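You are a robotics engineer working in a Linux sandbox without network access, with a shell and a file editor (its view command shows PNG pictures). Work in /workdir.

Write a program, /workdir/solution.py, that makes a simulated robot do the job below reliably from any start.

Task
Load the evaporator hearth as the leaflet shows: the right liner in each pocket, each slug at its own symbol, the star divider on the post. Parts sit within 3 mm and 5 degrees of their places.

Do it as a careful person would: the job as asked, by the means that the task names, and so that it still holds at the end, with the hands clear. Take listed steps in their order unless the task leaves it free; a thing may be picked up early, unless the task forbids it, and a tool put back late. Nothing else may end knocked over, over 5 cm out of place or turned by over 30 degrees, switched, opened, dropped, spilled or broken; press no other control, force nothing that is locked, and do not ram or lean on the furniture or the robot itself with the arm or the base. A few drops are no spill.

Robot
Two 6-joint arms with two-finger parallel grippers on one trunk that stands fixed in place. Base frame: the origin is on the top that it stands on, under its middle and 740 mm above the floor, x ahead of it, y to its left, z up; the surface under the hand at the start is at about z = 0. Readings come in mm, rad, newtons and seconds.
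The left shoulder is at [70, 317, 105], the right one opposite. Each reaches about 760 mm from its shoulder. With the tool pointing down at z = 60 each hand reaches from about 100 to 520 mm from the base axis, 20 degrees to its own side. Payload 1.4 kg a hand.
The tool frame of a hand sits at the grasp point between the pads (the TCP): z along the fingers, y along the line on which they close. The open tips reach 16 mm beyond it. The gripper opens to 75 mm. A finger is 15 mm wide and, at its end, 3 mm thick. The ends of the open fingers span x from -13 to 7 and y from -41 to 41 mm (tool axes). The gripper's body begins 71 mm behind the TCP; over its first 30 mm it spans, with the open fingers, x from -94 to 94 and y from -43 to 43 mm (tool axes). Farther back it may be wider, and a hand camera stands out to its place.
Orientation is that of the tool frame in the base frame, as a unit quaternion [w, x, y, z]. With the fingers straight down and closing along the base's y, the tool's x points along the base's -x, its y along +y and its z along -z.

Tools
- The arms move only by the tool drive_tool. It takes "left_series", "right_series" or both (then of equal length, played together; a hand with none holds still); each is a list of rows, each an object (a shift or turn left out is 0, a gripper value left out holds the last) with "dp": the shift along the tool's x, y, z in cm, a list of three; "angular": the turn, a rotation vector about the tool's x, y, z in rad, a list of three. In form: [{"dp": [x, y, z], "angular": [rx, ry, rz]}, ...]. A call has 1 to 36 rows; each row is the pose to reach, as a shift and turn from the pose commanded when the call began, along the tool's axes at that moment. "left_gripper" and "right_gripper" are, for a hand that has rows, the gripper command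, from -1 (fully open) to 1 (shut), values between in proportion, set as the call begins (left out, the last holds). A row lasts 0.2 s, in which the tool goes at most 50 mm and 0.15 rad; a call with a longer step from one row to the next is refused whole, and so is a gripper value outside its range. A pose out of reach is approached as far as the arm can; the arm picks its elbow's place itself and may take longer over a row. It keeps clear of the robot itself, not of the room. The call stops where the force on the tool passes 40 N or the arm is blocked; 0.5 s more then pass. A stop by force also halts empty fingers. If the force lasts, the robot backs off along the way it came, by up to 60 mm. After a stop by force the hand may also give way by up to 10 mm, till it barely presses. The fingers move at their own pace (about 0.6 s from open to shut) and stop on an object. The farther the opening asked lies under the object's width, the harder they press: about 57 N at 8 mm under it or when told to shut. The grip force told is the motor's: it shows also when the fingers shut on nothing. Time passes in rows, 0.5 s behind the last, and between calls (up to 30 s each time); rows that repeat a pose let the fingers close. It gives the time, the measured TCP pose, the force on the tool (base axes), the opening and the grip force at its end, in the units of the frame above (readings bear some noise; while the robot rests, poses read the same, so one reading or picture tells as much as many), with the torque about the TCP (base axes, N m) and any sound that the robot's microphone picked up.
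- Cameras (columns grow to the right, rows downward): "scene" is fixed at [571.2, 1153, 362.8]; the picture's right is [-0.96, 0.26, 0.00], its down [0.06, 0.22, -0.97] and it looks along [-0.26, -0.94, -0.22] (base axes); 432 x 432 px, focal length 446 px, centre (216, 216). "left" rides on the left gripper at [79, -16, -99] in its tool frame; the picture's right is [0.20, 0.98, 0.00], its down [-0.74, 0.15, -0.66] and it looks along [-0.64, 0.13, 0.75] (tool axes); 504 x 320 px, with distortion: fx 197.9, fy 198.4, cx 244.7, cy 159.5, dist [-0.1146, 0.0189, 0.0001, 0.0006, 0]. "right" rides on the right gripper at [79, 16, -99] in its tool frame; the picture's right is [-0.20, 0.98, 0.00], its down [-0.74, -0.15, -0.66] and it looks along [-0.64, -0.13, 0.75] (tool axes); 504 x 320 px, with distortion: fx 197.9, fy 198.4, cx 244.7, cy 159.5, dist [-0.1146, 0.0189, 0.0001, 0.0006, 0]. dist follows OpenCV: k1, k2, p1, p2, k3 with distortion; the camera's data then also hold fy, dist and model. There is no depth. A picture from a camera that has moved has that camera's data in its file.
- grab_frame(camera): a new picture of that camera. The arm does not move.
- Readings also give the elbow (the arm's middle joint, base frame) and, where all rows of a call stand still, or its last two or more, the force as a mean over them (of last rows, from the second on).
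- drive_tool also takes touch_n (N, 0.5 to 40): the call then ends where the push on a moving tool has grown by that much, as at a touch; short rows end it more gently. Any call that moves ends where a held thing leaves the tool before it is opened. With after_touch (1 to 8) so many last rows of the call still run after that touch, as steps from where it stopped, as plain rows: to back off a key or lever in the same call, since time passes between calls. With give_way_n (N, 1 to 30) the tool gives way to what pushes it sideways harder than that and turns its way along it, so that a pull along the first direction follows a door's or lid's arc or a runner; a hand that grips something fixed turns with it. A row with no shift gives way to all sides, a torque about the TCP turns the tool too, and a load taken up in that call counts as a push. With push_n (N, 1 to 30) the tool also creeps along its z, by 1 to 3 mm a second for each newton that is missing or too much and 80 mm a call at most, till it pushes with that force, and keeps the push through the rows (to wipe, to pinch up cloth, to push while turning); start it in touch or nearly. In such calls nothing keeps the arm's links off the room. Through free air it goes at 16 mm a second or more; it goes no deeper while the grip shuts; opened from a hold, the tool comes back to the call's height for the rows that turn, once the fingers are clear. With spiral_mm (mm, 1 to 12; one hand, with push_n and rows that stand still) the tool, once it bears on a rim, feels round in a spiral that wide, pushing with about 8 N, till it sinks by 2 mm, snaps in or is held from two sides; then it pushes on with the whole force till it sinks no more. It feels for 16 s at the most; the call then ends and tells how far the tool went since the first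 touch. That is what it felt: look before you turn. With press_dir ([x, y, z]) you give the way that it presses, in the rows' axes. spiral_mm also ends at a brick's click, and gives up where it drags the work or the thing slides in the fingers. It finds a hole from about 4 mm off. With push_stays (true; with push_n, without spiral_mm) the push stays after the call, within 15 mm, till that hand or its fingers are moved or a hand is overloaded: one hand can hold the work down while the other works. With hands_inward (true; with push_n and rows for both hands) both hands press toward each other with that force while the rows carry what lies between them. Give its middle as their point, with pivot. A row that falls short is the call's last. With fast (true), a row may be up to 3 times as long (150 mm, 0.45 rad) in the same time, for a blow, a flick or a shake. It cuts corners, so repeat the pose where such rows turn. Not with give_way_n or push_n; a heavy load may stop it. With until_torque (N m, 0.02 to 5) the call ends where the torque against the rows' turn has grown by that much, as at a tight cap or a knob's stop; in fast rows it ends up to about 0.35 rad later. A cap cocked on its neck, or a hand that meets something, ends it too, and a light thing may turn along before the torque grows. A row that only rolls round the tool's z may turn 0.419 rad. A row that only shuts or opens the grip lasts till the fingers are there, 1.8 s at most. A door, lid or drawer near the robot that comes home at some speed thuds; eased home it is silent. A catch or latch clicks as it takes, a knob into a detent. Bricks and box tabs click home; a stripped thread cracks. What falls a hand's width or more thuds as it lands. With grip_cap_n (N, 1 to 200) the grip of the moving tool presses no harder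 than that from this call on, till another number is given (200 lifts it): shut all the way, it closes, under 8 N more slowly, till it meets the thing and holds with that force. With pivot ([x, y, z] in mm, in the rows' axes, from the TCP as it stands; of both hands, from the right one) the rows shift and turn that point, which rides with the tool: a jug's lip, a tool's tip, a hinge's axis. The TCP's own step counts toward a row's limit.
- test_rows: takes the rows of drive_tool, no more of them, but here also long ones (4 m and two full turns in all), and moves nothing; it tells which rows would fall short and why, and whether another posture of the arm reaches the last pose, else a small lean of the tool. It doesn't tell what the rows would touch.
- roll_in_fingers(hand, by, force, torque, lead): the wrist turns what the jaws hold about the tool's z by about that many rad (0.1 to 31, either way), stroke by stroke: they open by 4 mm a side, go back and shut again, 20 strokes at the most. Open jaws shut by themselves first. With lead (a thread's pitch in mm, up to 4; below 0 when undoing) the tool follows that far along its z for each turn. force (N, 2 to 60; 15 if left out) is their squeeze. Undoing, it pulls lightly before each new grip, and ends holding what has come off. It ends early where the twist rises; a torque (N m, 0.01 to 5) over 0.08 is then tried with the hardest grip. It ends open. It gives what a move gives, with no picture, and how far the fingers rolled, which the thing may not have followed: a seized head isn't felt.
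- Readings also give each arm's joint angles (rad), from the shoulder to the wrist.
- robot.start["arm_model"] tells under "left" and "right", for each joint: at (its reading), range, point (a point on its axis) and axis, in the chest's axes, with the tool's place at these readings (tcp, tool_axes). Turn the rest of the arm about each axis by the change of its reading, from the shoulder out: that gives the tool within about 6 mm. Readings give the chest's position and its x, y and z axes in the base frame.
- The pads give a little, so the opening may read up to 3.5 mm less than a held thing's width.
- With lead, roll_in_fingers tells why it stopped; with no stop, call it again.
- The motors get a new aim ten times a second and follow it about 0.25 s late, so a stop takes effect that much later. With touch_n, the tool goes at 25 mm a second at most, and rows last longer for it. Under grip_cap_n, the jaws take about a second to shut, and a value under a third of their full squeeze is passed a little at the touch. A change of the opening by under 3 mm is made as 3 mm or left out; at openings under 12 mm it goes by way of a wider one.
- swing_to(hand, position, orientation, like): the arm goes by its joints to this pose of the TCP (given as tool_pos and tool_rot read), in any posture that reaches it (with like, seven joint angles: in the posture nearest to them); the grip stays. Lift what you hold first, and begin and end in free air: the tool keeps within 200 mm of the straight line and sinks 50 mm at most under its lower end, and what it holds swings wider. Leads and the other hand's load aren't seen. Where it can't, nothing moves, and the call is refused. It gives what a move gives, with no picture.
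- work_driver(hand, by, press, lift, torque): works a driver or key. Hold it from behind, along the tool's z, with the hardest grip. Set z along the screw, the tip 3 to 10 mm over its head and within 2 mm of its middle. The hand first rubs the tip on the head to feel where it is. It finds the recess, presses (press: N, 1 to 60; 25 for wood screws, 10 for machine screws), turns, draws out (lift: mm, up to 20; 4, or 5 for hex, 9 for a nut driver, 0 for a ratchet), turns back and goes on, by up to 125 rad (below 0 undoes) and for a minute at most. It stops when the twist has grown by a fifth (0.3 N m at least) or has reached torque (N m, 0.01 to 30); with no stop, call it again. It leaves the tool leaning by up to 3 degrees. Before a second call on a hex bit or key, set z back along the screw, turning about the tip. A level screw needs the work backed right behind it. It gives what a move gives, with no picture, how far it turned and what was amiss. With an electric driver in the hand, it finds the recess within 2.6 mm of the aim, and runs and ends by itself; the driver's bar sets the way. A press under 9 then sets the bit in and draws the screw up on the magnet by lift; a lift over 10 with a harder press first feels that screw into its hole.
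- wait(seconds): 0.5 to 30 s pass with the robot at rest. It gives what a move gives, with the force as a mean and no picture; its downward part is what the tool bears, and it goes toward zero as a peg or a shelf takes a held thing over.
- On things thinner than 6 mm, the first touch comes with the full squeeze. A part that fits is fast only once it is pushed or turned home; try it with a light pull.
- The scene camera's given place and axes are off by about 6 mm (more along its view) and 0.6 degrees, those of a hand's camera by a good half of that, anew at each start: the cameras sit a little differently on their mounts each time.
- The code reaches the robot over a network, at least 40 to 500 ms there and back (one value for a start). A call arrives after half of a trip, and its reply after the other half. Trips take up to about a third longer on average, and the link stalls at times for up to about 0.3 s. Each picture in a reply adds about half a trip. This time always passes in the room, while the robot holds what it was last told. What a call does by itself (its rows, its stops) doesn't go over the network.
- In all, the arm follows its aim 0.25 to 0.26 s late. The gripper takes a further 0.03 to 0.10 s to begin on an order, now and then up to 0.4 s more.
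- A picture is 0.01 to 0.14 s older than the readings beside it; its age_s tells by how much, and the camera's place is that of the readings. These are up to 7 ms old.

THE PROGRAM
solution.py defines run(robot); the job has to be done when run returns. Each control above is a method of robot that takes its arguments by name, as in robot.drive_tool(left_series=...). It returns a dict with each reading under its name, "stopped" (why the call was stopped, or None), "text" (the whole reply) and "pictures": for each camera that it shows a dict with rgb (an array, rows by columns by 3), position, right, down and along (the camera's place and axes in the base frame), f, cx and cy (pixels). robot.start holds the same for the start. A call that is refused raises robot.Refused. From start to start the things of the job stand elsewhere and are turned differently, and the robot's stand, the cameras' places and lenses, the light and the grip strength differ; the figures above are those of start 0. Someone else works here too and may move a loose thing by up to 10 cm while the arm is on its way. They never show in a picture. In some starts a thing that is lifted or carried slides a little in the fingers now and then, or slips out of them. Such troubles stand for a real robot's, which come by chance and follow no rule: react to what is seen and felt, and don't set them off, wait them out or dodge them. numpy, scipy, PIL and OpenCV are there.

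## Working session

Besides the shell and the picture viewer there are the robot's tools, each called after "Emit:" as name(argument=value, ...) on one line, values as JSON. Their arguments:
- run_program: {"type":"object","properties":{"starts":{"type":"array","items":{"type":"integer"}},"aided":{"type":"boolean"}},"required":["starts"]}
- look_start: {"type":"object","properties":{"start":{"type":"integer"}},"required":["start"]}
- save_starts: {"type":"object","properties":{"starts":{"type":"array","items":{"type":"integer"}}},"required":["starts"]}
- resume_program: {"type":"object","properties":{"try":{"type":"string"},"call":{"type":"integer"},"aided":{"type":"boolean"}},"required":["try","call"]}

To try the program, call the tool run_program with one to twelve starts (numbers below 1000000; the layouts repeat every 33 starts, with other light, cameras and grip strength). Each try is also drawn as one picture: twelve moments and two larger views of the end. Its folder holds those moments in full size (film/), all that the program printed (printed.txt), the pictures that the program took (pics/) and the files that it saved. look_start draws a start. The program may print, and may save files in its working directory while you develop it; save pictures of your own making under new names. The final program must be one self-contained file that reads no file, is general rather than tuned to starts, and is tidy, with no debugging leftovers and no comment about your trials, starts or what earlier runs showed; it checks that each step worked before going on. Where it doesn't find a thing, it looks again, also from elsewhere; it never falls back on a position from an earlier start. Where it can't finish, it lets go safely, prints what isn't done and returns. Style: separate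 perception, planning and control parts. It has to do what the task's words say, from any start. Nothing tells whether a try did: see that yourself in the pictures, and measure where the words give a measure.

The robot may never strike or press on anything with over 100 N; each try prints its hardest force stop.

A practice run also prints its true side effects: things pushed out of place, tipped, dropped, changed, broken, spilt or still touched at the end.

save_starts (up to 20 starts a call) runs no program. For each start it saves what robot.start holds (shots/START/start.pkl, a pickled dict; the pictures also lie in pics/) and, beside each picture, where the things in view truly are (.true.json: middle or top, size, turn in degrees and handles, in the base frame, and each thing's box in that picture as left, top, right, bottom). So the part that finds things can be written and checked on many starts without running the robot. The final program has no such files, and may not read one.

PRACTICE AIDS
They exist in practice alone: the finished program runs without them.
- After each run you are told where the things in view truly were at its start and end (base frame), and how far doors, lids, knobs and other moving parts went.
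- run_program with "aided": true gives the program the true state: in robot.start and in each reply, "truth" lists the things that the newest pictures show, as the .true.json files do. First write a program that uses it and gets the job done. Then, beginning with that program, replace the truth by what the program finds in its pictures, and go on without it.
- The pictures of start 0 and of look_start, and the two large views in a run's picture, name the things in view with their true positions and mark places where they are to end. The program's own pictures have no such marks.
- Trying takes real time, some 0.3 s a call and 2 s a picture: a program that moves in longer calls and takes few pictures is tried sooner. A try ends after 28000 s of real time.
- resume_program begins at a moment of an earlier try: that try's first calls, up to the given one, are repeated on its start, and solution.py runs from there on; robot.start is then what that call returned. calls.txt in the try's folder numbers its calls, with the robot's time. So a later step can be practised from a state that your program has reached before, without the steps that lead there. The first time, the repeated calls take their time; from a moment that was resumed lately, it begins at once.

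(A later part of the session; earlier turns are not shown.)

```bash
cd /workdir && cat src/20_hearth.py src/22_around.py src/24_parts.py
```

```text
# ======================================================================================
# Perception: the hearth
# ======================================================================================

COARSE_TO_FINE = (8, 6, 4, 3, 2, 1.5, 1.5)


def hearth_outline(loaded=(), eye=None):
    """The hearth's edges in its own frame, less those that what is loaded hides from the eye."""
    rim = ring(HEARTH_RADIUS, HEARTH_TOP, count=120)
    pieces = [rim[np.abs(wrap(np.arctan2(rim[:, 1], rim[:, 0]), SIXTH)) > 0.18]]
    drums = [(0.0, 0.0, POST_RADIUS, POST_TOP)]
    half = LABEL_WIDTH / 2
    corners = np.c_[[[LABEL_OUTER, half], [LABEL_INNER, half], [LABEL_INNER, -half], [LABEL_OUTER, -half]], [HEARTH_TOP] * 4]
    label = np.vstack([stroke(start, end, count, BLUISH) for start, end, count in zip(corners, corners[1:], (3, 6, 3))])
    for index, symbol in enumerate(SYMBOLS):
        place = pocket_place(symbol)
        shapes = [shape_of(kind) for kind, pocket in loaded if pocket == symbol]
        drums += [(*place, shape.radius, shape.seat + shape.height) for shape in shapes]
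        pieces.append(moved(standing((0, 0), index * SIXTH), label))
        pieces.append(ring(LINER.radius, LINER.seat + LINER.height, ANY, place, 16) if shapes
                      else ring(POCKET_RADIUS, HEARTH_TOP, -BRIGHT, place, 28))
    return np.vstack(pieces) if eye is None else unhidden(np.vstack(pieces), eye, drums)


def spot_hearth(view, middle, reach):
    """The score and the rough pose of the best copper disc with six pockets in a picture."""
    chart = Chart(view, middle, HEARTH_TOP, reach, 4.0)
    copper = chart.cover(np.clip(warmth(chart.colours) / 0.05 - 1, 0, 1), disc(70, 4.0))
    return chart.best(hearth_outline(), np.arange(8) * SIXTH / 8, copper - 1)


def fix_hearth(arm, view, hearth, loaded=(), slack=10.0, reaches=(3, 2, 1.5, 1.5)):
    return level(arm, view, hearth, hearth_outline(loaded, carry(inverse(hearth), view.eye)), slack, reaches)


TEXT_WIDTHS = {"Au": 1.82, "Ti": 1.13, "Ge": 1.8, "Al": 1.3, "Cu": 1.8, "SiO2": 2.92}  # in heights of a capital
TEXT_STEP = 0.5


def lettering(symbol, box, shape):
    """A symbol in light on dark, as large as fits a box, in the middle of a patch whose rows run upward."""
    canvas = cv2.putText(np.zeros((120, 320), np.uint8), symbol, (15, 95), cv2.FONT_HERSHEY_SIMPLEX, 3, 255, 12)
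    left, top, width, height = cv2.boundingRect(canvas)
    size = np.array([TEXT_WIDTHS[symbol], 1.0])
    across, up = size * np.min(box / size) / TEXT_STEP / (width, height)
    mapping = np.array([[across, 0, (shape[1] - 1) / 2 - across * (left + width / 2)],
                        [0, -up, (shape[0] - 1) / 2 + up * (top + height / 2)]])
    return cv2.warpAffine(cv2.GaussianBlur(canvas.astype(np.float32), (0, 0), 5), mapping, shape[::-1])


def read_labels(view, hearth):
    """The hearth's pose, turned so that its pockets bear the right symbols; None if the labels are unclear."""
    likeness = np.zeros((6, 6))
    for slot in range(6):
        label = hearth @ standing((LABEL_INNER + LABEL_OUTER) / 2 * direction(slot * SIXTH), slot * SIXTH + np.pi / 2, HEARTH_TOP)
        colours, seen, _ = view.plan(label, (11.5, 5.5), TEXT_STEP)
        if seen.all():
            ink = 1 - colours[..., 0]
            for index, symbol in enumerate(SYMBOLS):
                sign = lettering(symbol, (20.5, 9.5), (ink.shape[0] - 4, ink.shape[1] - 4))
                likeness[slot, index] = max(cv2.matchTemplate(ink, np.rot90(sign, k).copy(), cv2.TM_CCOEFF_NORMED).max()
                                            for k in (0, 2))
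    scores = np.array([np.trace(np.roll(likeness, -first, axis=0)) for first in range(6)])
    read_labels.scores = scores
    if np.diff(np.sort(scores))[-1] < 0.5:
        return None
    return hearth @ standing((0, 0), scores.argmax() * SIXTH)


# ======================================================================================
# Perception: the trays and the leaflet's stand
# ======================================================================================


def tray_outline(name, eye=None):
    """A tray's silhouette in its own frame: its rim, or its foot where the wall shows to the eye."""
    corners = np.c_[np.array([[1, 1], [-1, 1], [-1, -1], [1, -1], [1, 1]]) * TRAY_SIZES[name] / 2, [TRAY_RIM] * 5]
    outline = np.vstack([stroke(start, end, 36, BLUISH)[2:-2] for start, end in zip(corners, corners[1:])])
    if eye is not None:
        outline[facing(outline, eye) > 0, 2] = 0.0
    return outline


def spot_tray(view, name, middle, reach, others=()):
    """The score and the rough pose of the best blue rectangle of a tray's size, away from the other trays."""
    chart = Chart(view, middle, TRAY_RIM, reach, 4.0)
    blue = np.clip(-warmth(chart.colours) / 0.04 - 1, 0, 1)
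    bonus = np.minimum(2 * chart.cover(blue, disc(64, 4.0)), 1) - chart.cover(blue, ring(160, 0)) - 1
    for other in others:
        bonus -= np.linalg.norm(chart.places - other[:3, 3], axis=2) < 140
    return chart.best(tray_outline(name), np.arange(45) * np.pi / 45, bonus)


def fix_tray(arm, view, name, tray, drums, slack=10.0, reaches=(3, 2, 1.5, 1.5)):
    outline = unhidden(moved(tray, tray_outline(name, carry(inverse(tray), view.eye))), view.eye, drums)
    return level(arm, view, tray, moved(inverse(tray), outline), slack, reaches)


def leaflet_pattern():
    """Points on and before the leaflet in its frame, with how warm and how bright each of them is."""
    panels = [(x, y, 1.0 if (x, y) in ((-153, 208), (51, 78), (153, 78)) else 0.4)
              for x in (-153, -51, 51, 153) for y in (78, 208)]
    marks = [(x + dx, y + dy, depth, 1 - 0.5 * depth) for x, y, depth in panels
             for dx, dy in 22 * direction(np.arange(6) * SIXTH)]
    marks += [(x, y, 0, 1) for x in (-202, -102, 0, 102, 205) for y in (45, 80, 115, 175, 210)]
    marks += [(x, y, 0, 1) for x in np.linspace(-200, 200, 13) for y in (8, 148)]
    x, y, warm, bright = np.array(marks).T
    sheet = np.c_[x, y * np.sin(LEAFLET_LEAN) - LEAFLET_DEPTH / 2, y * np.cos(LEAFLET_LEAN), warm, bright]
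    bench = [(x, -LEAFLET_DEPTH / 2 - 12, 0, 0, 0.5) for x in np.linspace(-200, 200, 13)]
    bench += [(x, -LEAFLET_DEPTH / 2 + y, 0, 0, 0.5) for x in (-225, 225) for y in (0, 20, 40)]
    return np.vstack([sheet, bench])


def find_leaflet(views, hearth):
    """The pose of the leaflet's stand, which faces the hearth; None if it isn't seen."""
    pattern = leaflet_pattern()
    images = []
    for view in views:
        view.hide(moved(hearth, ring(HEARTH_RADIUS + 5, HEARTH_TOP))[:, :3])
        smooth = cv2.GaussianBlur(view.rgb, (0, 0), 2.5)
        images.append(np.dstack([warmth(smooth), smooth.mean(2), view.free]).astype(np.float32))

    def likeness(stands):
        cos, sin = direction(stands[:, 2]).T[:, :, None]
        x, y, z = pattern[:, :3].T
        points = np.stack([stands[:, :1] + cos * x - sin * y, stands[:, 1:2] + sin * x + cos * y, z + 0 * cos], -1)
        total = np.zeros(len(stands))
        for view, image in zip(views, images):
            found = view.sample(image, view.pixels(points), cv2.INTER_NEAREST)
            seen = found[..., 2:]
            a, b = (seen * (v - (v * seen).sum(1, keepdims=True) / (seen.sum(1, keepdims=True) + 1e-6))
                    for v in (found[..., :2], pattern[None, :, 3:]))
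            agreement = (a * b).sum(1) / np.sqrt(((a * a).sum(1) + 0.03) * ((b * b).sum(1) + 0.5))
            total += agreement.mean(1) * seen.mean((1, 2))
        return total

    stands = np.array([[*(hearth[:2, 3] + distance * direction(bearing)), bearing - np.pi / 2 + skew]
                       for bearing in np.arange(0, 2 * np.pi, 0.07) for distance in range(180, 420, 20)
                       for skew in np.arange(-0.6, 0.61, 0.12)])
    nudges = np.array(list(itertools.product(np.linspace(-1, 1, 7), repeat=3))) * [20, 20, 0.1]
    for kept, scale in ((5, 1.0), (1, 0.4)):
        stands = (stands[np.argsort(-likeness(stands))[:kept], None] + scale * nudges).reshape(-1, 3)
    scores = likeness(stands)
    find_leaflet.score = scores.max()
    return standing(stands[scores.argmax()], stands[scores.argmax(), 2]) if scores.max() > 0.6 else None


def hide_leaflet(view, leaflet):
    if leaflet is not None:
        section = [(-LEAFLET_DEPTH / 2 - 15, 0), (LEAFLET_DEPTH / 2, 0), (25, LEAFLET_HEIGHT + 20)]
        view.hide(carry(leaflet, [(side * (LEAFLET_WIDTH / 2 + 10), y, z) for side in np.linspace(-1, 1, 9) for y, z in section]))


# ======================================================================================
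# Perception: liners, slugs and the divider
# ======================================================================================

COLLAR = 7.0  # liners and slugs are straight this far below their top, and taper from there


def silhouette(rings, eye):
    """The outline of the convex body that is spanned by level rings (radius, height)."""
    points = np.vstack([ring(radius, height)[:, :3] for radius, height in rings])
    flat = (points[:, :2] - eye[:2]) / (eye[2] - points[:, 2:])
    hull = points[cv2.convexHull(flat.astype(np.float32), returnPoints=False)[:, 0]]
    return np.vstack([stroke(a, b, max(1, int(np.linalg.norm(b - a) / 3))) for a, b in zip(hull, np.roll(hull, -1, 0))])


def cup_outline(shape, eye):
    """A liner's or a slug's edges in its own frame."""
    top = ring(shape.radius, shape.height) if shape is LINER else ring(shape.radius - 0.4, shape.height - 0.4)
    body = silhouette([(shape.foot, 0.0), (shape.radius, shape.height - COLLAR), (top[0, 0], top[0, 2])], eye)
    return np.vstack([body, top[facing(top, eye) > 0]] + [ring(LINER_BORE, shape.height)] * (shape is LINER))


def fix_cup(view, shape, pose, slack):
    """The quality of fit and the pose of an upright liner or slug near a given pose."""
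    for reach in (slack, 0.0):
        outline = moved(pose, cup_outline(shape, carry(inverse(pose), view.eye)))
        pose = shifted(pose, view.search(outline, grid(reach, 1.0))[0])
    fit = view.fit(outline, pose, [3, 3, 1e-3, 1e-5, 1e-5, 1e-5], (2, 1.5, 1.5))
    return view.search(moved(fit.motion, outline), np.zeros((1, 3)))[1], fit.motion @ pose


def spot_cups(view, shape, middle, reach, floor):
    """The poses of the liners or slugs that stand on a floor of a given height."""
    chart = Chart(view, middle, floor + shape.height, reach, 1.5)
    scores = chart.match(ring(shape.radius, 0.0, count=96))
    peaks = (scores == cv2.dilate(scores, np.ones((15, 15)))) & (scores > 0.33)
    fits = [fix_cup(view, shape, standing(place, 0.0, floor), 8.0) for place in chart.places[peaks]]
    found = []
    for quality, pose in sorted(fits, key=lambda fit: -fit[0]):
        if quality > 0.5 and all(apart(pose, other) > 1.8 * shape.radius for other in found):
            found.append(pose)
    return found


def stamp_likeness(view, top, symbol):
    """How much the dark print on a slug's top looks like a symbol, whichever way it is turned."""
    best = -1.0
    for yaw in np.arange(36) * np.pi / 18:
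        colours, _, places = view.plan(top @ standing((0, 0), yaw), (11.0, 7.5), TEXT_STEP)
        ink = 1 - colours.mean(2)
        ink[np.linalg.norm(places - top[:3, 3], axis=2) > 11] = np.percentile(ink, 25)
        sign = lettering(symbol, (18.5, 11.5), (ink.shape[0] - 6, ink.shape[1] - 6))
        best = max(best, cv2.matchTemplate(ink, sign, cv2.TM_CCOEFF_NORMED).max())
    return best


def kind_of(view, shape, pose):
    """Which liner or slug stands at a pose; None if it is none of them or not in full sight."""
    top = pose @ standing((0, 0), 0.0, shape.height)
    radii = (17.3, 11.5) if shape is LINER else (11.5, 4.0)
    (outer, inner), seen = view.colours(np.array([carry(top, ring(radius, 0.0)[:, :3]) for radius in radii]))
    if seen.mean(1).min() < 0.4:
        return None
    face, inner = np.median(outer[seen[0]], axis=0), inner[seen[1]]
    if shape is LINER:
        if face.mean() < 0.42:
            return "graphite"
        return "alumina" if np.median(warmth(inner)) > warmth(face) + 0.012 else "molybdenum"
    if warmth(face) > 0.08:
        return "Au" if face[1] - face[2] > 0.58 * (face[0] - face[2]) else "Cu"
    if seen.mean() < 0.95:
        return None
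    if np.percentile(inner.mean(1), 85) > 1.25 * face.mean():
        return "Ge" if face.mean() < 0.22 else "Ti"
    return "Al" if stamp_likeness(view, top, "Al") > stamp_likeness(view, top, "SiO2") + 0.12 else "SiO2"


def blade_tops():
    half = BLADE_THICKNESS / 2
    corners = np.c_[[[HUB_RADIUS + 3, -half], [BLADE_REACH, -half], [BLADE_REACH, half], [HUB_RADIUS + 3, half]], [BLADE_HEIGHT] * 4]
    top = np.vstack([stroke(start, end, count, BRIGHT) for start, end, count in zip(corners, corners[1:], (12, 3, 12))])
    return np.vstack([moved(standing((0, 0), index * SIXTH), top) for index in range(6)])


def divider_outline(eye):
    """The divider's edges in its own frame: the bright tops of blades and knob, and the blades' dark ends."""
    pieces = [blade_tops(), ring(KNOB_RADIUS, DIVIDER.height, BRIGHT, count=24)]
    for x, y in direction(np.arange(6) * SIXTH):
        side = np.dot(unit(eye[:2] - BLADE_REACH * np.array([x, y])), (-y, x))
        ends = [(BLADE_REACH * x, BLADE_REACH * y, z) for z in (0.0, BLADE_HEIGHT)]
        if abs(side) > 0.4:
            pieces.append(stroke(*ends[::-int(np.sign(side))], 5, -BRIGHT))
    return unhidden(np.vstack(pieces), eye, [(0.0, 0.0, DIVIDER.radius, DIVIDER.height)])


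def spot_divider(view, middle, reach, floor, away=()):
    """The score and the pose of the best six-pointed star in a picture, away from some places (x, y, radius)."""
    chart = Chart(view, middle, floor + BLADE_HEIGHT, reach, 2.5)
    bonus = -sum(np.linalg.norm(chart.places[..., :2] - (x, y), axis=2) < radius for x, y, radius in away)
    score, rough = chart.best(blade_tops(), np.arange(15) * SIXTH / 15, bonus)
    rough = shifted(rough, floor * UP)
    outline = divider_outline(carry(inverse(rough), view.eye))
    sight = np.r_[unit(rough[:2, 3] - view.eye[:2]), 0.0]
    shifts = grid(24, 2.0, sight, 0.3 * np.cross(UP, sight))
    turned = [rough @ standing((0, 0), yaw) for yaw in np.linspace(-0.07, 0.07, 5)]
    (shift, _), pose = max(((view.search(moved(pose, outline), shifts), pose) for pose in turned), key=lambda found: found[0][1])
    return score, shifted(pose, shift)


def part_outline(shape, pose, eye):
    eye = carry(inverse(pose), eye)
    return moved(pose, divider_outline(eye) if shape is DIVIDER else cup_outline(shape, eye))


def fix_held(view, shape, tool, pose):
    """The pose of a part between the fingers, where it may have slid or swung; None if it isn't seen."""
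    def match(swing, shifts):
        pivot = frame(tool[:3, :3], carry(pose, (shape.height - shape.bite / 2) * UP))
        swung = pivot @ frame(turn([0, swing, 0]), 0) @ inverse(pivot) @ pose
        shift, score = view.search(part_outline(shape, swung, view.eye), shifts)
        return score - 0.15 * abs(swing), shifted(swung, shift)

    unmoved, _ = match(0.0, np.outer([-1, 0, 1], UP))
    score, slid = max((match(swing, np.outer(np.arange(-9, 5, 0.5), UP)) for swing in np.arange(-0.4, 0.41, 0.08)), key=lambda found: found[0])
    fix_held.s = (unmoved, score)
    if score > unmoved + 0.06:
        pose = slid
    if shape is DIVIDER:
        pivot = frame(tool[:3, :3], carry(pose, (shape.height - shape.bite / 2) * UP))
        pose = view.fit(part_outline(shape, pose, view.eye), pivot, [1, 1, 1, 0.02, 0.04, 0.03]).motion @ pose
    return pose if score > 0.25 else None


def seating(view, shape, seat):
    """How clearly a part shows at its seat, and how far off it is."""
    if shape is DIVIDER:
        outline = part_outline(shape, seat, view.eye)
    else:
        radii = (LINER.radius, LINER_BORE) if shape is LINER else (SLUG.radius - 0.5,)
        outline = moved(seat, np.vstack([ring(radius, shape.height) for radius in radii]))
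    shift, score = view.search(outline, grid(7, 0.5))
    top = shifted(seat, shift + shape.height * UP)
    fit = view.fit(moved(frame(np.eye(3), shift), outline), top, [3, 3, 3, 0.2, 0.2, 0.1], (4, 3, 2, 1.5))
    return score, shift[:2], fit.quality, fit.seen, (fit.motion @ top)[:3, 3] - top[:3, 3] + shift, np.degrees(turn_vector(fit.motion[:3, :3]))


def hide_part(view, shape, pose):
    body = np.vstack([ring(shape.foot, 0.0), ring(shape.radius, shape.height - COLLAR), ring(shape.radius, shape.height)])
    view.hide(carry(pose, body[:, :3]), 3)
    if shape is DIVIDER:
        blade = list(itertools.product((0, BLADE_REACH), (-1.5, 1.5), (0, BLADE_HEIGHT)))
        for index in range(6):
            view.hide(carry(pose @ standing((0, 0), index * SIXTH), blade), 3)
```

```bash
cd /workdir && cat src/30_plan.py src/40_arm.py
```

```text
# ======================================================================================
# Planning
# ======================================================================================

JOINTS = [0, 1, 3, 4, 5, 6]  # the readings that belong to real joints
JOINT_MARGIN = 0.06
FULL_OPENING = 75.0
GAPE = 20.0  # how much wider than a part the fingers open to take it
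GRIP_POINT = np.array([0.0, 0.0, 15.0])  # the middle of the fingertips
HOVER = 42.0  # height over a grasp or a release at which the first close look is taken
TRAVEL_HEIGHT = 120.0


@dataclass(eq=False)
class Part:
    kind: str
    pose: np.ndarray


@dataclass
class Bench:
    """What is known of the things on the bench."""

    hearth: np.ndarray = None
    leaflet: np.ndarray = None
    trays: dict = field(default_factory=dict)
    loose: list = field(default_factory=list)  # parts that have been seen outside their places
    loaded: list = field(default_factory=list)  # the leaflet's steps that are done
    idle_arm: np.ndarray = None  # balls that cover the parked arm


class Chain:
    """The kinematics of one arm."""

    def __init__(self, model, chest):
        self.rest = np.array(model["at"])[JOINTS]
        self.low, self.high = np.array(model["range"])[JOINTS].T
        self.points = np.array(model["point"])[JOINTS] + chest
        self.axes = unit(np.array(model["axis"])[JOINTS])
        self.tool = frame(turn(turn_vector(np.array(model["tool_axes"]).T)), np.array(model["tcp"]) + chest)
        self.foot = self.points[0, :2]

    def bearing(self, place):
        return np.arctan2(place[1] - self.foot[1], place[0] - self.foot[0])

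    def links(self, joints):
        """The tool's pose, and a point on and the direction of each joint's axis."""
        pose, points, axes = np.eye(4), [], []
        for point, axis, angle in zip(self.points, self.axes, joints - self.rest):
            points.append(carry(pose, point))
            axes.append(pose[:3, :3] @ axis)
            rotation = turn(axis * angle)
            pose = pose @ frame(rotation, point - rotation @ point)
        return pose @ self.tool, np.array(points), np.array(axes)

    def pose(self, joints):
        return self.links(joints)[0]

    def step(self, joints, start, goal):
        """The change of the joints that takes the tool from one pose to another nearby."""
        pose, points, axes = self.links(joints)
        slope = np.r_[np.cross(axes, pose[:3, 3] - points).T, 200 * axes.T]
        miss = np.r_[goal[:3, 3] - start[:3, 3], 200 * turn_vector(goal[:3, :3] @ start[:3, :3].T)]
        return np.linalg.solve(slope.T @ slope + 10 * np.eye(6), slope.T @ miss)

    def solve(self, goal, margin=JOINT_MARGIN):
        """The joint angles for a pose, elbow up; None if it is out of reach."""
        wrist = carry(goal, [-44, 0, -165])
        if np.linalg.norm(wrist[:2] - self.foot) > 600:
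            return None
        swing = self.bearing(wrist) - self.bearing(self.points[3])
        joints = np.array([self.rest[0] + self.axes[0, 2] * swing, 0.4, 1.5, 1.0, np.pi / 2, 0.0])
        for _ in range(25):
            change = self.step(joints, self.pose(joints), goal)
            joints += change / max(1.0, np.abs(change).max() / 0.5)
            if np.abs(change).max() < 1e-4:
                inside = np.all((joints > self.low + margin) & (joints < self.high - margin))
                exact = np.linalg.norm(self.pose(joints)[:3, 3] - goal[:3, 3]) < 0.2
                return joints if inside and exact and joints[2] > 0.35 + 3 * margin else None
        return None

    def balls(self, joints, opening):
        """Three sets of balls (x, y, z, radius): they cover the hand, the forearm and the upper arm with its foot."""
        pose, points, _ = self.links(joints)
        finger = np.array([[2, 1.5, 11, 4], [-4, 1.5, 11, 4], [0, 3, 0, 6], [-11, 3, 0, 6], [-3, 6, -16, 10],
                           [-20, 4, -16, 10], [-18, 8, -40, 24], [-10, 8, -60, 22], [-55, 4, -64, 24]])
        finger = finger + [0, opening / 2, 0, 0]
        body = [[x, y, -86, 30] for x in (-20, -70) for y in (-28, 28)]
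        hand = np.vstack([finger, finger * [1, -1, 1, 1], body, [[-44, 0, -135, 38], [30, 0, -112, 18]],
                          [[86, y, -106, 26] for y in (-16, 16)]])
        hand[:, :3] = carry(pose, hand[:, :3])
        wrist = carry(pose, [-44, 0, -165])
        forearm = [np.r_[points[3] + share * (points[2] - points[3]), 48] for share in np.linspace(0, 1, 6)]
        upper_arm = [np.r_[points[1] + share * (points[2] - points[1]), 46] for share in np.linspace(0, 1, 9)]
        return (hand, np.vstack([np.r_[wrist + 1.4 * (points[4] - wrist), 44], *forearm]),
                np.vstack([[[*self.foot, z, 50] for z in (20, 55, 90)], upper_arm]))


def hand_axes(heading, tilt):
    """Fingers down and closing level, then leant by tilt so that they point along the heading."""
    return turn_z(heading) @ turn([0.0, -tilt, 0.0]) @ np.diag([-1.0, 1.0, -1.0])


def gap_to_drum(balls, place, radius, top):
    outside = np.c_[np.linalg.norm(balls[:, :2] - place, axis=1) - radius, balls[:, 2] - top]
    distance = np.linalg.norm(np.maximum(outside, 0), axis=1) + np.minimum(outside.max(1), 0)
    return np.min(distance - balls[:, 3])


def gap_to_rod(balls, start, end, radius):
    along = np.subtract(end, start)
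    share = np.clip((balls[:, :3] - start) @ along / (along @ along), 0, 1)
    return np.min(np.linalg.norm(balls[:, :3] - start - share[:, None] * along, axis=1) - balls[:, 3]) - radius


def gap_between(balls, others):
    return np.min(np.linalg.norm(balls[:, None, :3] - others[:, :3], axis=2) - balls[:, 3:] - others[:, 3])


def gap_to_leaflet(balls, leaflet):
    x, y, z = carry(inverse(leaflet), balls[:, :3]).T
    front = z * np.sin(LEAFLET_LEAN) - (y + LEAFLET_DEPTH / 2) * np.cos(LEAFLET_LEAN)
    section = np.max([front, y - LEAFLET_DEPTH / 2, z - LEAFLET_HEIGHT], axis=0)
    outside = np.c_[np.abs(x) - LEAFLET_WIDTH / 2, section]
    return np.min(np.linalg.norm(np.maximum(outside, 0), axis=1) + np.minimum(outside.max(1), 0) - balls[:, 3])


def crowding(arm, bench, joints, opening, spared=None):
    """0 where a posture keeps a comfortable distance from everything, 1 or more where it touches."""
    hand, forearm, upper_arm = arm.chain.balls(joints, opening)
    bare = np.vstack([hand, forearm])
    load = np.zeros((0, 4))
    if arm.load and arm.load.kind == "divider":
        tips = moved(arm.chain.pose(joints) @ arm.load.pose, ring(BLADE_REACH - 8, 9.0, count=12))
        load = np.c_[tips[:, :3], np.full(12, 10.0)]
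    whole = np.vstack([bare, load])
    gaps = [(np.min(bare[:, 2] - bare[:, 3]), 2),
            (gap_to_drum(whole, (0, 0), 55, 75), 20),
            (gap_to_rod(whole, (0, 0, 90), (-130, 0, 600), 36), 20),
            (gap_between(np.vstack([hand, load]), upper_arm), 20),
            (gap_between(whole, bench.idle_arm), 30)]
    if bench.hearth is not None:
        gaps.append((gap_to_drum(bare[bare[:, 3] > 8], bench.hearth[:2, 3], HEARTH_RADIUS, POST_TOP - 4), 6))
    if bench.leaflet is not None:
        gaps.append((gap_to_leaflet(whole, bench.leaflet), 45))
    for part in bench.loose:
        if part is not spared:
            shape, (x, y, z) = shape_of(part.kind), part.pose[:3, 3]
            gaps.append((gap_to_drum(hand, (x, y), shape.radius, z + shape.height), 6))
            if shape is DIVIDER:
                gaps.append((gap_to_drum(hand, (x, y), BLADE_REACH, z + BLADE_HEIGHT), 6))
    return max(0.0, *(1 - gap / comfortable for gap, comfortable in gaps))


def cheapest(options, extra):
    """Of options (cost, value), the value whose cost and extra cost are least together, and that sum."""
    best = (None, np.inf)
    for cost, value in sorted(options, key=lambda option: option[0]):
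        if cost >= best[1]:
            break
        best = min(best, (value, cost + extra(value)), key=lambda option: option[1])
    return best


def strain(arm, bench, poses, opening, spared=None):
    """The cost of passing some poses: infinite if one is out of reach or nearly touches something."""
    worst = 0.0
    for pose in poses:
        joints = arm.joints_for(pose)
        worst = np.inf if joints is None else max(worst, crowding(arm, bench, joints, opening, spared))
        if worst > 0.7:
            return np.inf
    return 2 * worst


def plan_view(arm, bench, target, distance, aside=0.0):
    """A free pose from which the camera looks down on a point, clear of the fingers; None if there is none."""
    in_tool = arm.mount[:3, 3] + distance * unit(np.array([-0.27, 0.05, 0.96]))
    options = []
    for tilt, roll in itertools.product(np.arange(0.0, 0.9, 0.1), np.arange(-1.5, 1.6, 0.3)):
        axes = hand_axes(arm.chain.bearing(target) + roll, tilt)
        pose = frame(axes, target - axes @ in_tool)
        options.append((tilt + 0.6 * abs(roll - aside), shifted(pose, max(0.0, TRAVEL_HEIGHT - pose[2, 3]) * UP)))
    return cheapest(options, lambda pose: strain(arm, bench, [pose], FULL_OPENING))[0]


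def roll_of(arm, pose):
    """How far the hand is turned out of the arm's plane."""
    return wrap(np.arctan2(-pose[0, 1], pose[1, 1]) - arm.chain.bearing(pose[:3, 3]))


def plan_release(arm, bench, shape, held, place):
    """How far to turn a held part about its axis so that the hand sets it down most easily, and at what cost."""
    def tool(yaw):
        return place @ standing((0, 0), yaw) @ inverse(held)

    count = 6 if shape is DIVIDER else 24
    options = [(0.3 * abs(roll_of(arm, tool(yaw))), yaw) for yaw in np.arange(count) * 2 * np.pi / count]
    return cheapest(options, lambda yaw: strain(arm, bench, [tool(yaw), shifted(tool(yaw), HOVER * UP)], 2 * shape.radius + 8))


def plan_grasp(arm, bench, part, place):
    """The tool's pose in the part's frame that serves best both to pick it and to set it down; None if none does."""
    shape = shape_of(part.kind)
    options = []
    for tilt, roll in itertools.product(np.arange(-0.2, 1.0, 0.05), np.arange(-1.8, 1.9, 0.3)):
        axes = hand_axes(arm.chain.bearing(part.pose[:3, 3]) + roll, tilt)
        pose = frame(axes, carry(part.pose, [0, 0, shape.height - shape.bite]) - axes @ GRIP_POINT)
        options.append((1.5 * abs(tilt - 0.1) + 0.3 * abs(roll), pose))

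    def extra(pose):
        cost = strain(arm, bench, [shifted(pose, HOVER * UP), pose], 2 * shape.radius + GAPE, part)
        return cost if cost == np.inf else cost + plan_release(arm, bench, shape, inverse(pose) @ part.pose, place)[1]

    pose, _ = cheapest(options, extra)
    return None if pose is None else inverse(part.pose) @ pose


def plan_path(arm, bench, goal):
    """Joint angles that lead up, round the arm's foot and down to a pose; None if there is no free way."""
    def polar(pose):
        return np.array([np.linalg.norm(pose[:2, 3] - arm.chain.foot), pose[2, 3], arm.chain.bearing(pose[:3, 3]),
                         roll_of(arm, pose), np.arctan2(-pose[2, 0], -pose[2, 2])])

    def joints_at(radius, height, bearing, roll, tilt):
        for give in np.arange(0.0, 0.5, 0.07):
            axes = turn_z(bearing) @ turn([0, -give, 0]) @ hand_axes(roll, tilt)
            joints = arm.joints_for(frame(axes, [*(arm.chain.foot + radius * direction(bearing)), height]), 0.02)
            if joints is not None:
                return joints
        return None

    ends = np.array([polar(arm.pose), polar(goal)])
    ends[:, 1] = np.maximum(ends[:, 1], TRAVEL_HEIGHT + (20 if arm.load and arm.load.kind == "divider" else 0))
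    count = 3 + int(apart(arm.pose, goal) / 45 + abs(ends[1, 3] - ends[0, 3]) / 0.4)
    last = arm.joints_for(goal, 0.0)
    best = (None, 0.85)
    for bulge in ((0, 0), (60, 0), (-60, 0), (0, 50), (120, 0), (-120, 0), (60, 60), (-100, 60)):
        stations = np.linspace(*ends, count)
        stations[:, :2] += np.outer(np.sin(np.linspace(0, np.pi, count)), bulge)
        path = [joints_at(*station) for station in stations] + [last]
        if all(joints is not None for joints in path):
            crowd = max(crowding(arm, bench, joints, arm.opening) for joints in path[1:-1])
            if crowd < best[1] - 0.05:
                best = (path, crowd)
            if crowd < 0.2:
                break
    return best[0]


# ======================================================================================
# Control: one arm
# ======================================================================================

FRICTION = np.radians([0.3, 0.9, 0.85, 0.65, 0.6, 0.55])  # how far each joint stops short of its aim
SLUGGISHNESS = np.array([0.0, 0.0, 0.0, 0.8, 0.5, 0.5])  # rows by which the wrist trails the other joints
FAST, SLOW, CREEP = 32.0, 6.0, 1.5  # mm a row


class Arm:
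    """Moves one arm, making up for its joints' friction and for the error of its readings."""

    def __init__(self, robot, hand):
        self.robot, self.hand, self.side = robot, hand, 1 if hand == "left" else -1
        self.chain = Chain(robot.start["arm_model"][hand], np.array(robot.start["chest position"]))
        self.reply = robot.start
        self.aim = None  # the joint angles last commanded, while they are known
        self.lead = np.array([-FRICTION, FRICTION])  # aim minus angle at rest, after a move down and up
        self.rising = np.zeros(6, int)
        self.lean = np.zeros(3)  # turn from the read to the true tool, in the axes of the arm's plane
        self.rise = 0.0  # the true tool's height over the read one
        self.doubt = np.array([6.0, 0.06, 0.06])  # of the rise and of the lean's level parts
        self.mount = nominal_mount(self.side)
        self.balance = np.ones(3)
        self.load = None  # the part in the fingers, with its pose in the tool frame

    def reading(self, name):
        return np.array(self.reply[f"{self.hand}_{name}"], float)

    @property
    def joints(self):
        return self.reading("joint angles")[JOINTS]

    @property
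    def opening(self):
        return float(self.reading("opening"))

    @property
    def read_pose(self):
        return frame(Rotation.from_quat(np.roll(self.reading("tool_rot"), -1)).as_matrix(), self.reading("tool_pos"))

    def lean_at(self, pose):
        return turn(turn_z(self.chain.bearing(pose[:3, 3])) @ self.lean)

    def as_true(self, read):
        return frame(self.lean_at(read) @ read[:3, :3], read[:3, 3] + self.rise * UP)

    @property
    def pose(self):
        """Where the tool is believed to be."""
        return self.as_true(self.read_pose)

    def as_read(self, pose):
        return frame(self.lean_at(pose).T @ pose[:3, :3], pose[:3, 3] - self.rise * UP)

    def believe(self, thought, pose, doubt):
        """Takes on the height and attitude that a picture has shown the tool to have, not those thought."""
        read = self.as_read(thought)
        self.lean = turn_z(-self.chain.bearing(read[:3, 3])) @ turn_vector(pose[:3, :3] @ read[:3, :3].T)
        self.rise, self.doubt = pose[2, 3] - read[2, 3], doubt

    def joints_for(self, pose, margin=JOINT_MARGIN):
        return self.chain.solve(self.as_read(pose), margin)

    def picture(self):
        return self.robot.grab_frame(camera=self.hand)["pictures"][self.hand]

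    def view(self, picture=None, read=None):
        """A new picture, or an earlier one with the pose read then, with the hand masked out."""
        tool = self.pose if read is None else self.as_true(read)
        view = View(picture or self.picture(), tool @ self.mount, self.balance)
        hide_hand(view, tool, self.side, self.opening)
        return view

    def calibrate(self, pictures):
        """Learns the camera's place and colour cast from pictures taken with open fingers."""
        mounts = [find_mount(picture, self.side, FULL_OPENING) for picture in pictures]
        mounts = [mount for mount in mounts if mount is not None]
        if not mounts:
            raise Trouble(f"the {self.hand} camera doesn't show its fingers")
        self.mount = min(mounts, key=lambda mount: np.abs(np.array(mounts) - mount).sum())
        self.balance = find_balance(pictures)

    def take(self, reply):
        """Keeps a call's readings; the farther the tool went, the less is known of their error."""
        before = self.read_pose
        self.reply = reply
        change = inverse(before) @ self.read_pose
        travel = np.linalg.norm(change[:3, 3]) + 150 * np.linalg.norm(turn_vector(change[:3, :3]))
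        self.doubt = np.minimum(np.hypot(self.doubt, (travel + 10) * np.array([0.012, 6e-5, 6e-5])), [6.0, 0.06, 0.06])
        if reply["stopped"] or "short" in reply["text"]:
            self.aim = None

    def swing(self, joints):
        """Goes through free air to given joint angles, which also makes the aim known."""
        pose = self.chain.pose(joints)
        quaternion = np.roll(Rotation.from_matrix(pose[:3, :3]).as_quat(), 1)
        reply = self.robot.swing_to(hand=self.hand, position=pose[:3, 3].tolist(), orientation=quaternion.tolist(),
                                    like=np.insert(joints, 2, 0.0).tolist())
        self.aim = joints
        self.take(reply)

    def send(self, aims, **options):
        """Drives through a list of joint angles, one for each row."""
        for first in range(0, len(aims), 36):
            batch = aims[first:first + 36]
            start = inverse(self.chain.pose(self.joints if self.aim is None else self.aim))
            steps = [start @ self.chain.pose(aim) for aim in batch]
            rows = [{"dp": (step[:3, 3] / 10).tolist(), "angular": turn_vector(step[:3, :3]).tolist()} for step in steps]
            reply = self.robot.drive_tool(**{f"{self.hand}_series": rows}, **options)
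            self.aim = batch[-1]
            self.take(reply)
            if reply["stopped"]:
                raise Trouble(f"the {self.hand} arm was stopped: {reply['stopped']}")

    def follow(self, waypoints, pace, rest=3):
        """Moves the joints through waypoints, easing in and out, with each aim ahead by the joint's friction."""
        corners = np.array([self.joints, *waypoints])
        fine = np.vstack([corners[:1], *(np.linspace(a, b, 7)[1:] for a, b in zip(corners, corners[1:]))])
        poses = [self.chain.pose(joints) for joints in fine]
        steps = [inverse(a) @ b for a, b in zip(poses, poses[1:])]
        way = np.cumsum([0.0] + [max(np.linalg.norm(step[:3, 3]), 320 * np.linalg.norm(turn_vector(step[:3, :3])))
                                 for step in steps])
        count = int(np.ceil(way[-1] / pace)) + 2
        speed = np.minimum(np.minimum(np.arange(1, count + 1), np.arange(count, 0, -1)), 3.0)
        marks = np.r_[0.0, np.cumsum(speed)] / speed.sum() * way[-1]
        track = np.stack([np.interp(marks, way, column) for column in fine.T], axis=1)
        lead = np.zeros(6) if self.aim is None else self.aim - self.joints
        aims = []
        for last, here, coming in zip(track, track[1:], [*track[2:], track[-1]]):
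            moving = np.abs(here - last) > 1e-6
            self.rising = np.where(moving, here > last, self.rising)
            wanted = np.where(moving, self.lead[self.rising, np.arange(6)], lead)
            lead = wanted if way[-1] < 40 or pace <= SLOW else lead + np.clip(wanted - lead, -0.012, 0.012)
            aims.append(np.clip(here + lead + SLUGGISHNESS * (coming - here), self.chain.low + 0.01, self.chain.high - 0.01))
        self.send(aims + aims[-1:] * rest)

    def settle(self, goal, tolerance, rounds=6):
        """Corrects the joints until the readings put the tool at a nearby pose."""
        goal = self.as_read(goal)
        for _ in range(rounds):
            miss = inverse(self.read_pose) @ goal
            if np.linalg.norm(miss[:3, 3]) < tolerance and np.linalg.norm(turn_vector(miss[:3, :3])) < 0.02:
                break
            lead = self.aim - self.joints
            self.lead[self.rising, np.arange(6)] = np.clip(lead, -3 * FRICTION, 3 * FRICTION)
            change = self.chain.step(self.joints, self.read_pose, goal)
            self.follow([self.joints + change * (np.abs(change) > 0.001 * tolerance)], SLOW, rest=1)

    def line(self, goal, pace, rest=3):
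        """Moves the tool straight to a pose."""
        start = self.pose
        swing = turn_vector(goal[:3, :3] @ start[:3, :3].T)
        shift = goal[:3, 3] - start[:3, 3]
        shares = np.linspace(0, 1, 2 + int(np.linalg.norm(shift) / 20))[1:]
        waypoints = [self.joints_for(frame(turn(s * swing) @ start[:3, :3], start[:3, 3] + s * shift), 0.0) for s in shares]
        if any(joints is None for joints in waypoints):
            raise Trouble(f"the {self.hand} arm can't reach along a straight line")
        self.follow(waypoints, pace, rest)

    def grip(self, opening, rows=3, **options):
        options[f"{self.hand}_gripper"] = float(np.clip(1 - 2 * opening / FULL_OPENING, -1, 1))
        self.send([self.joints if self.aim is None else self.aim] * rows, **options)
```

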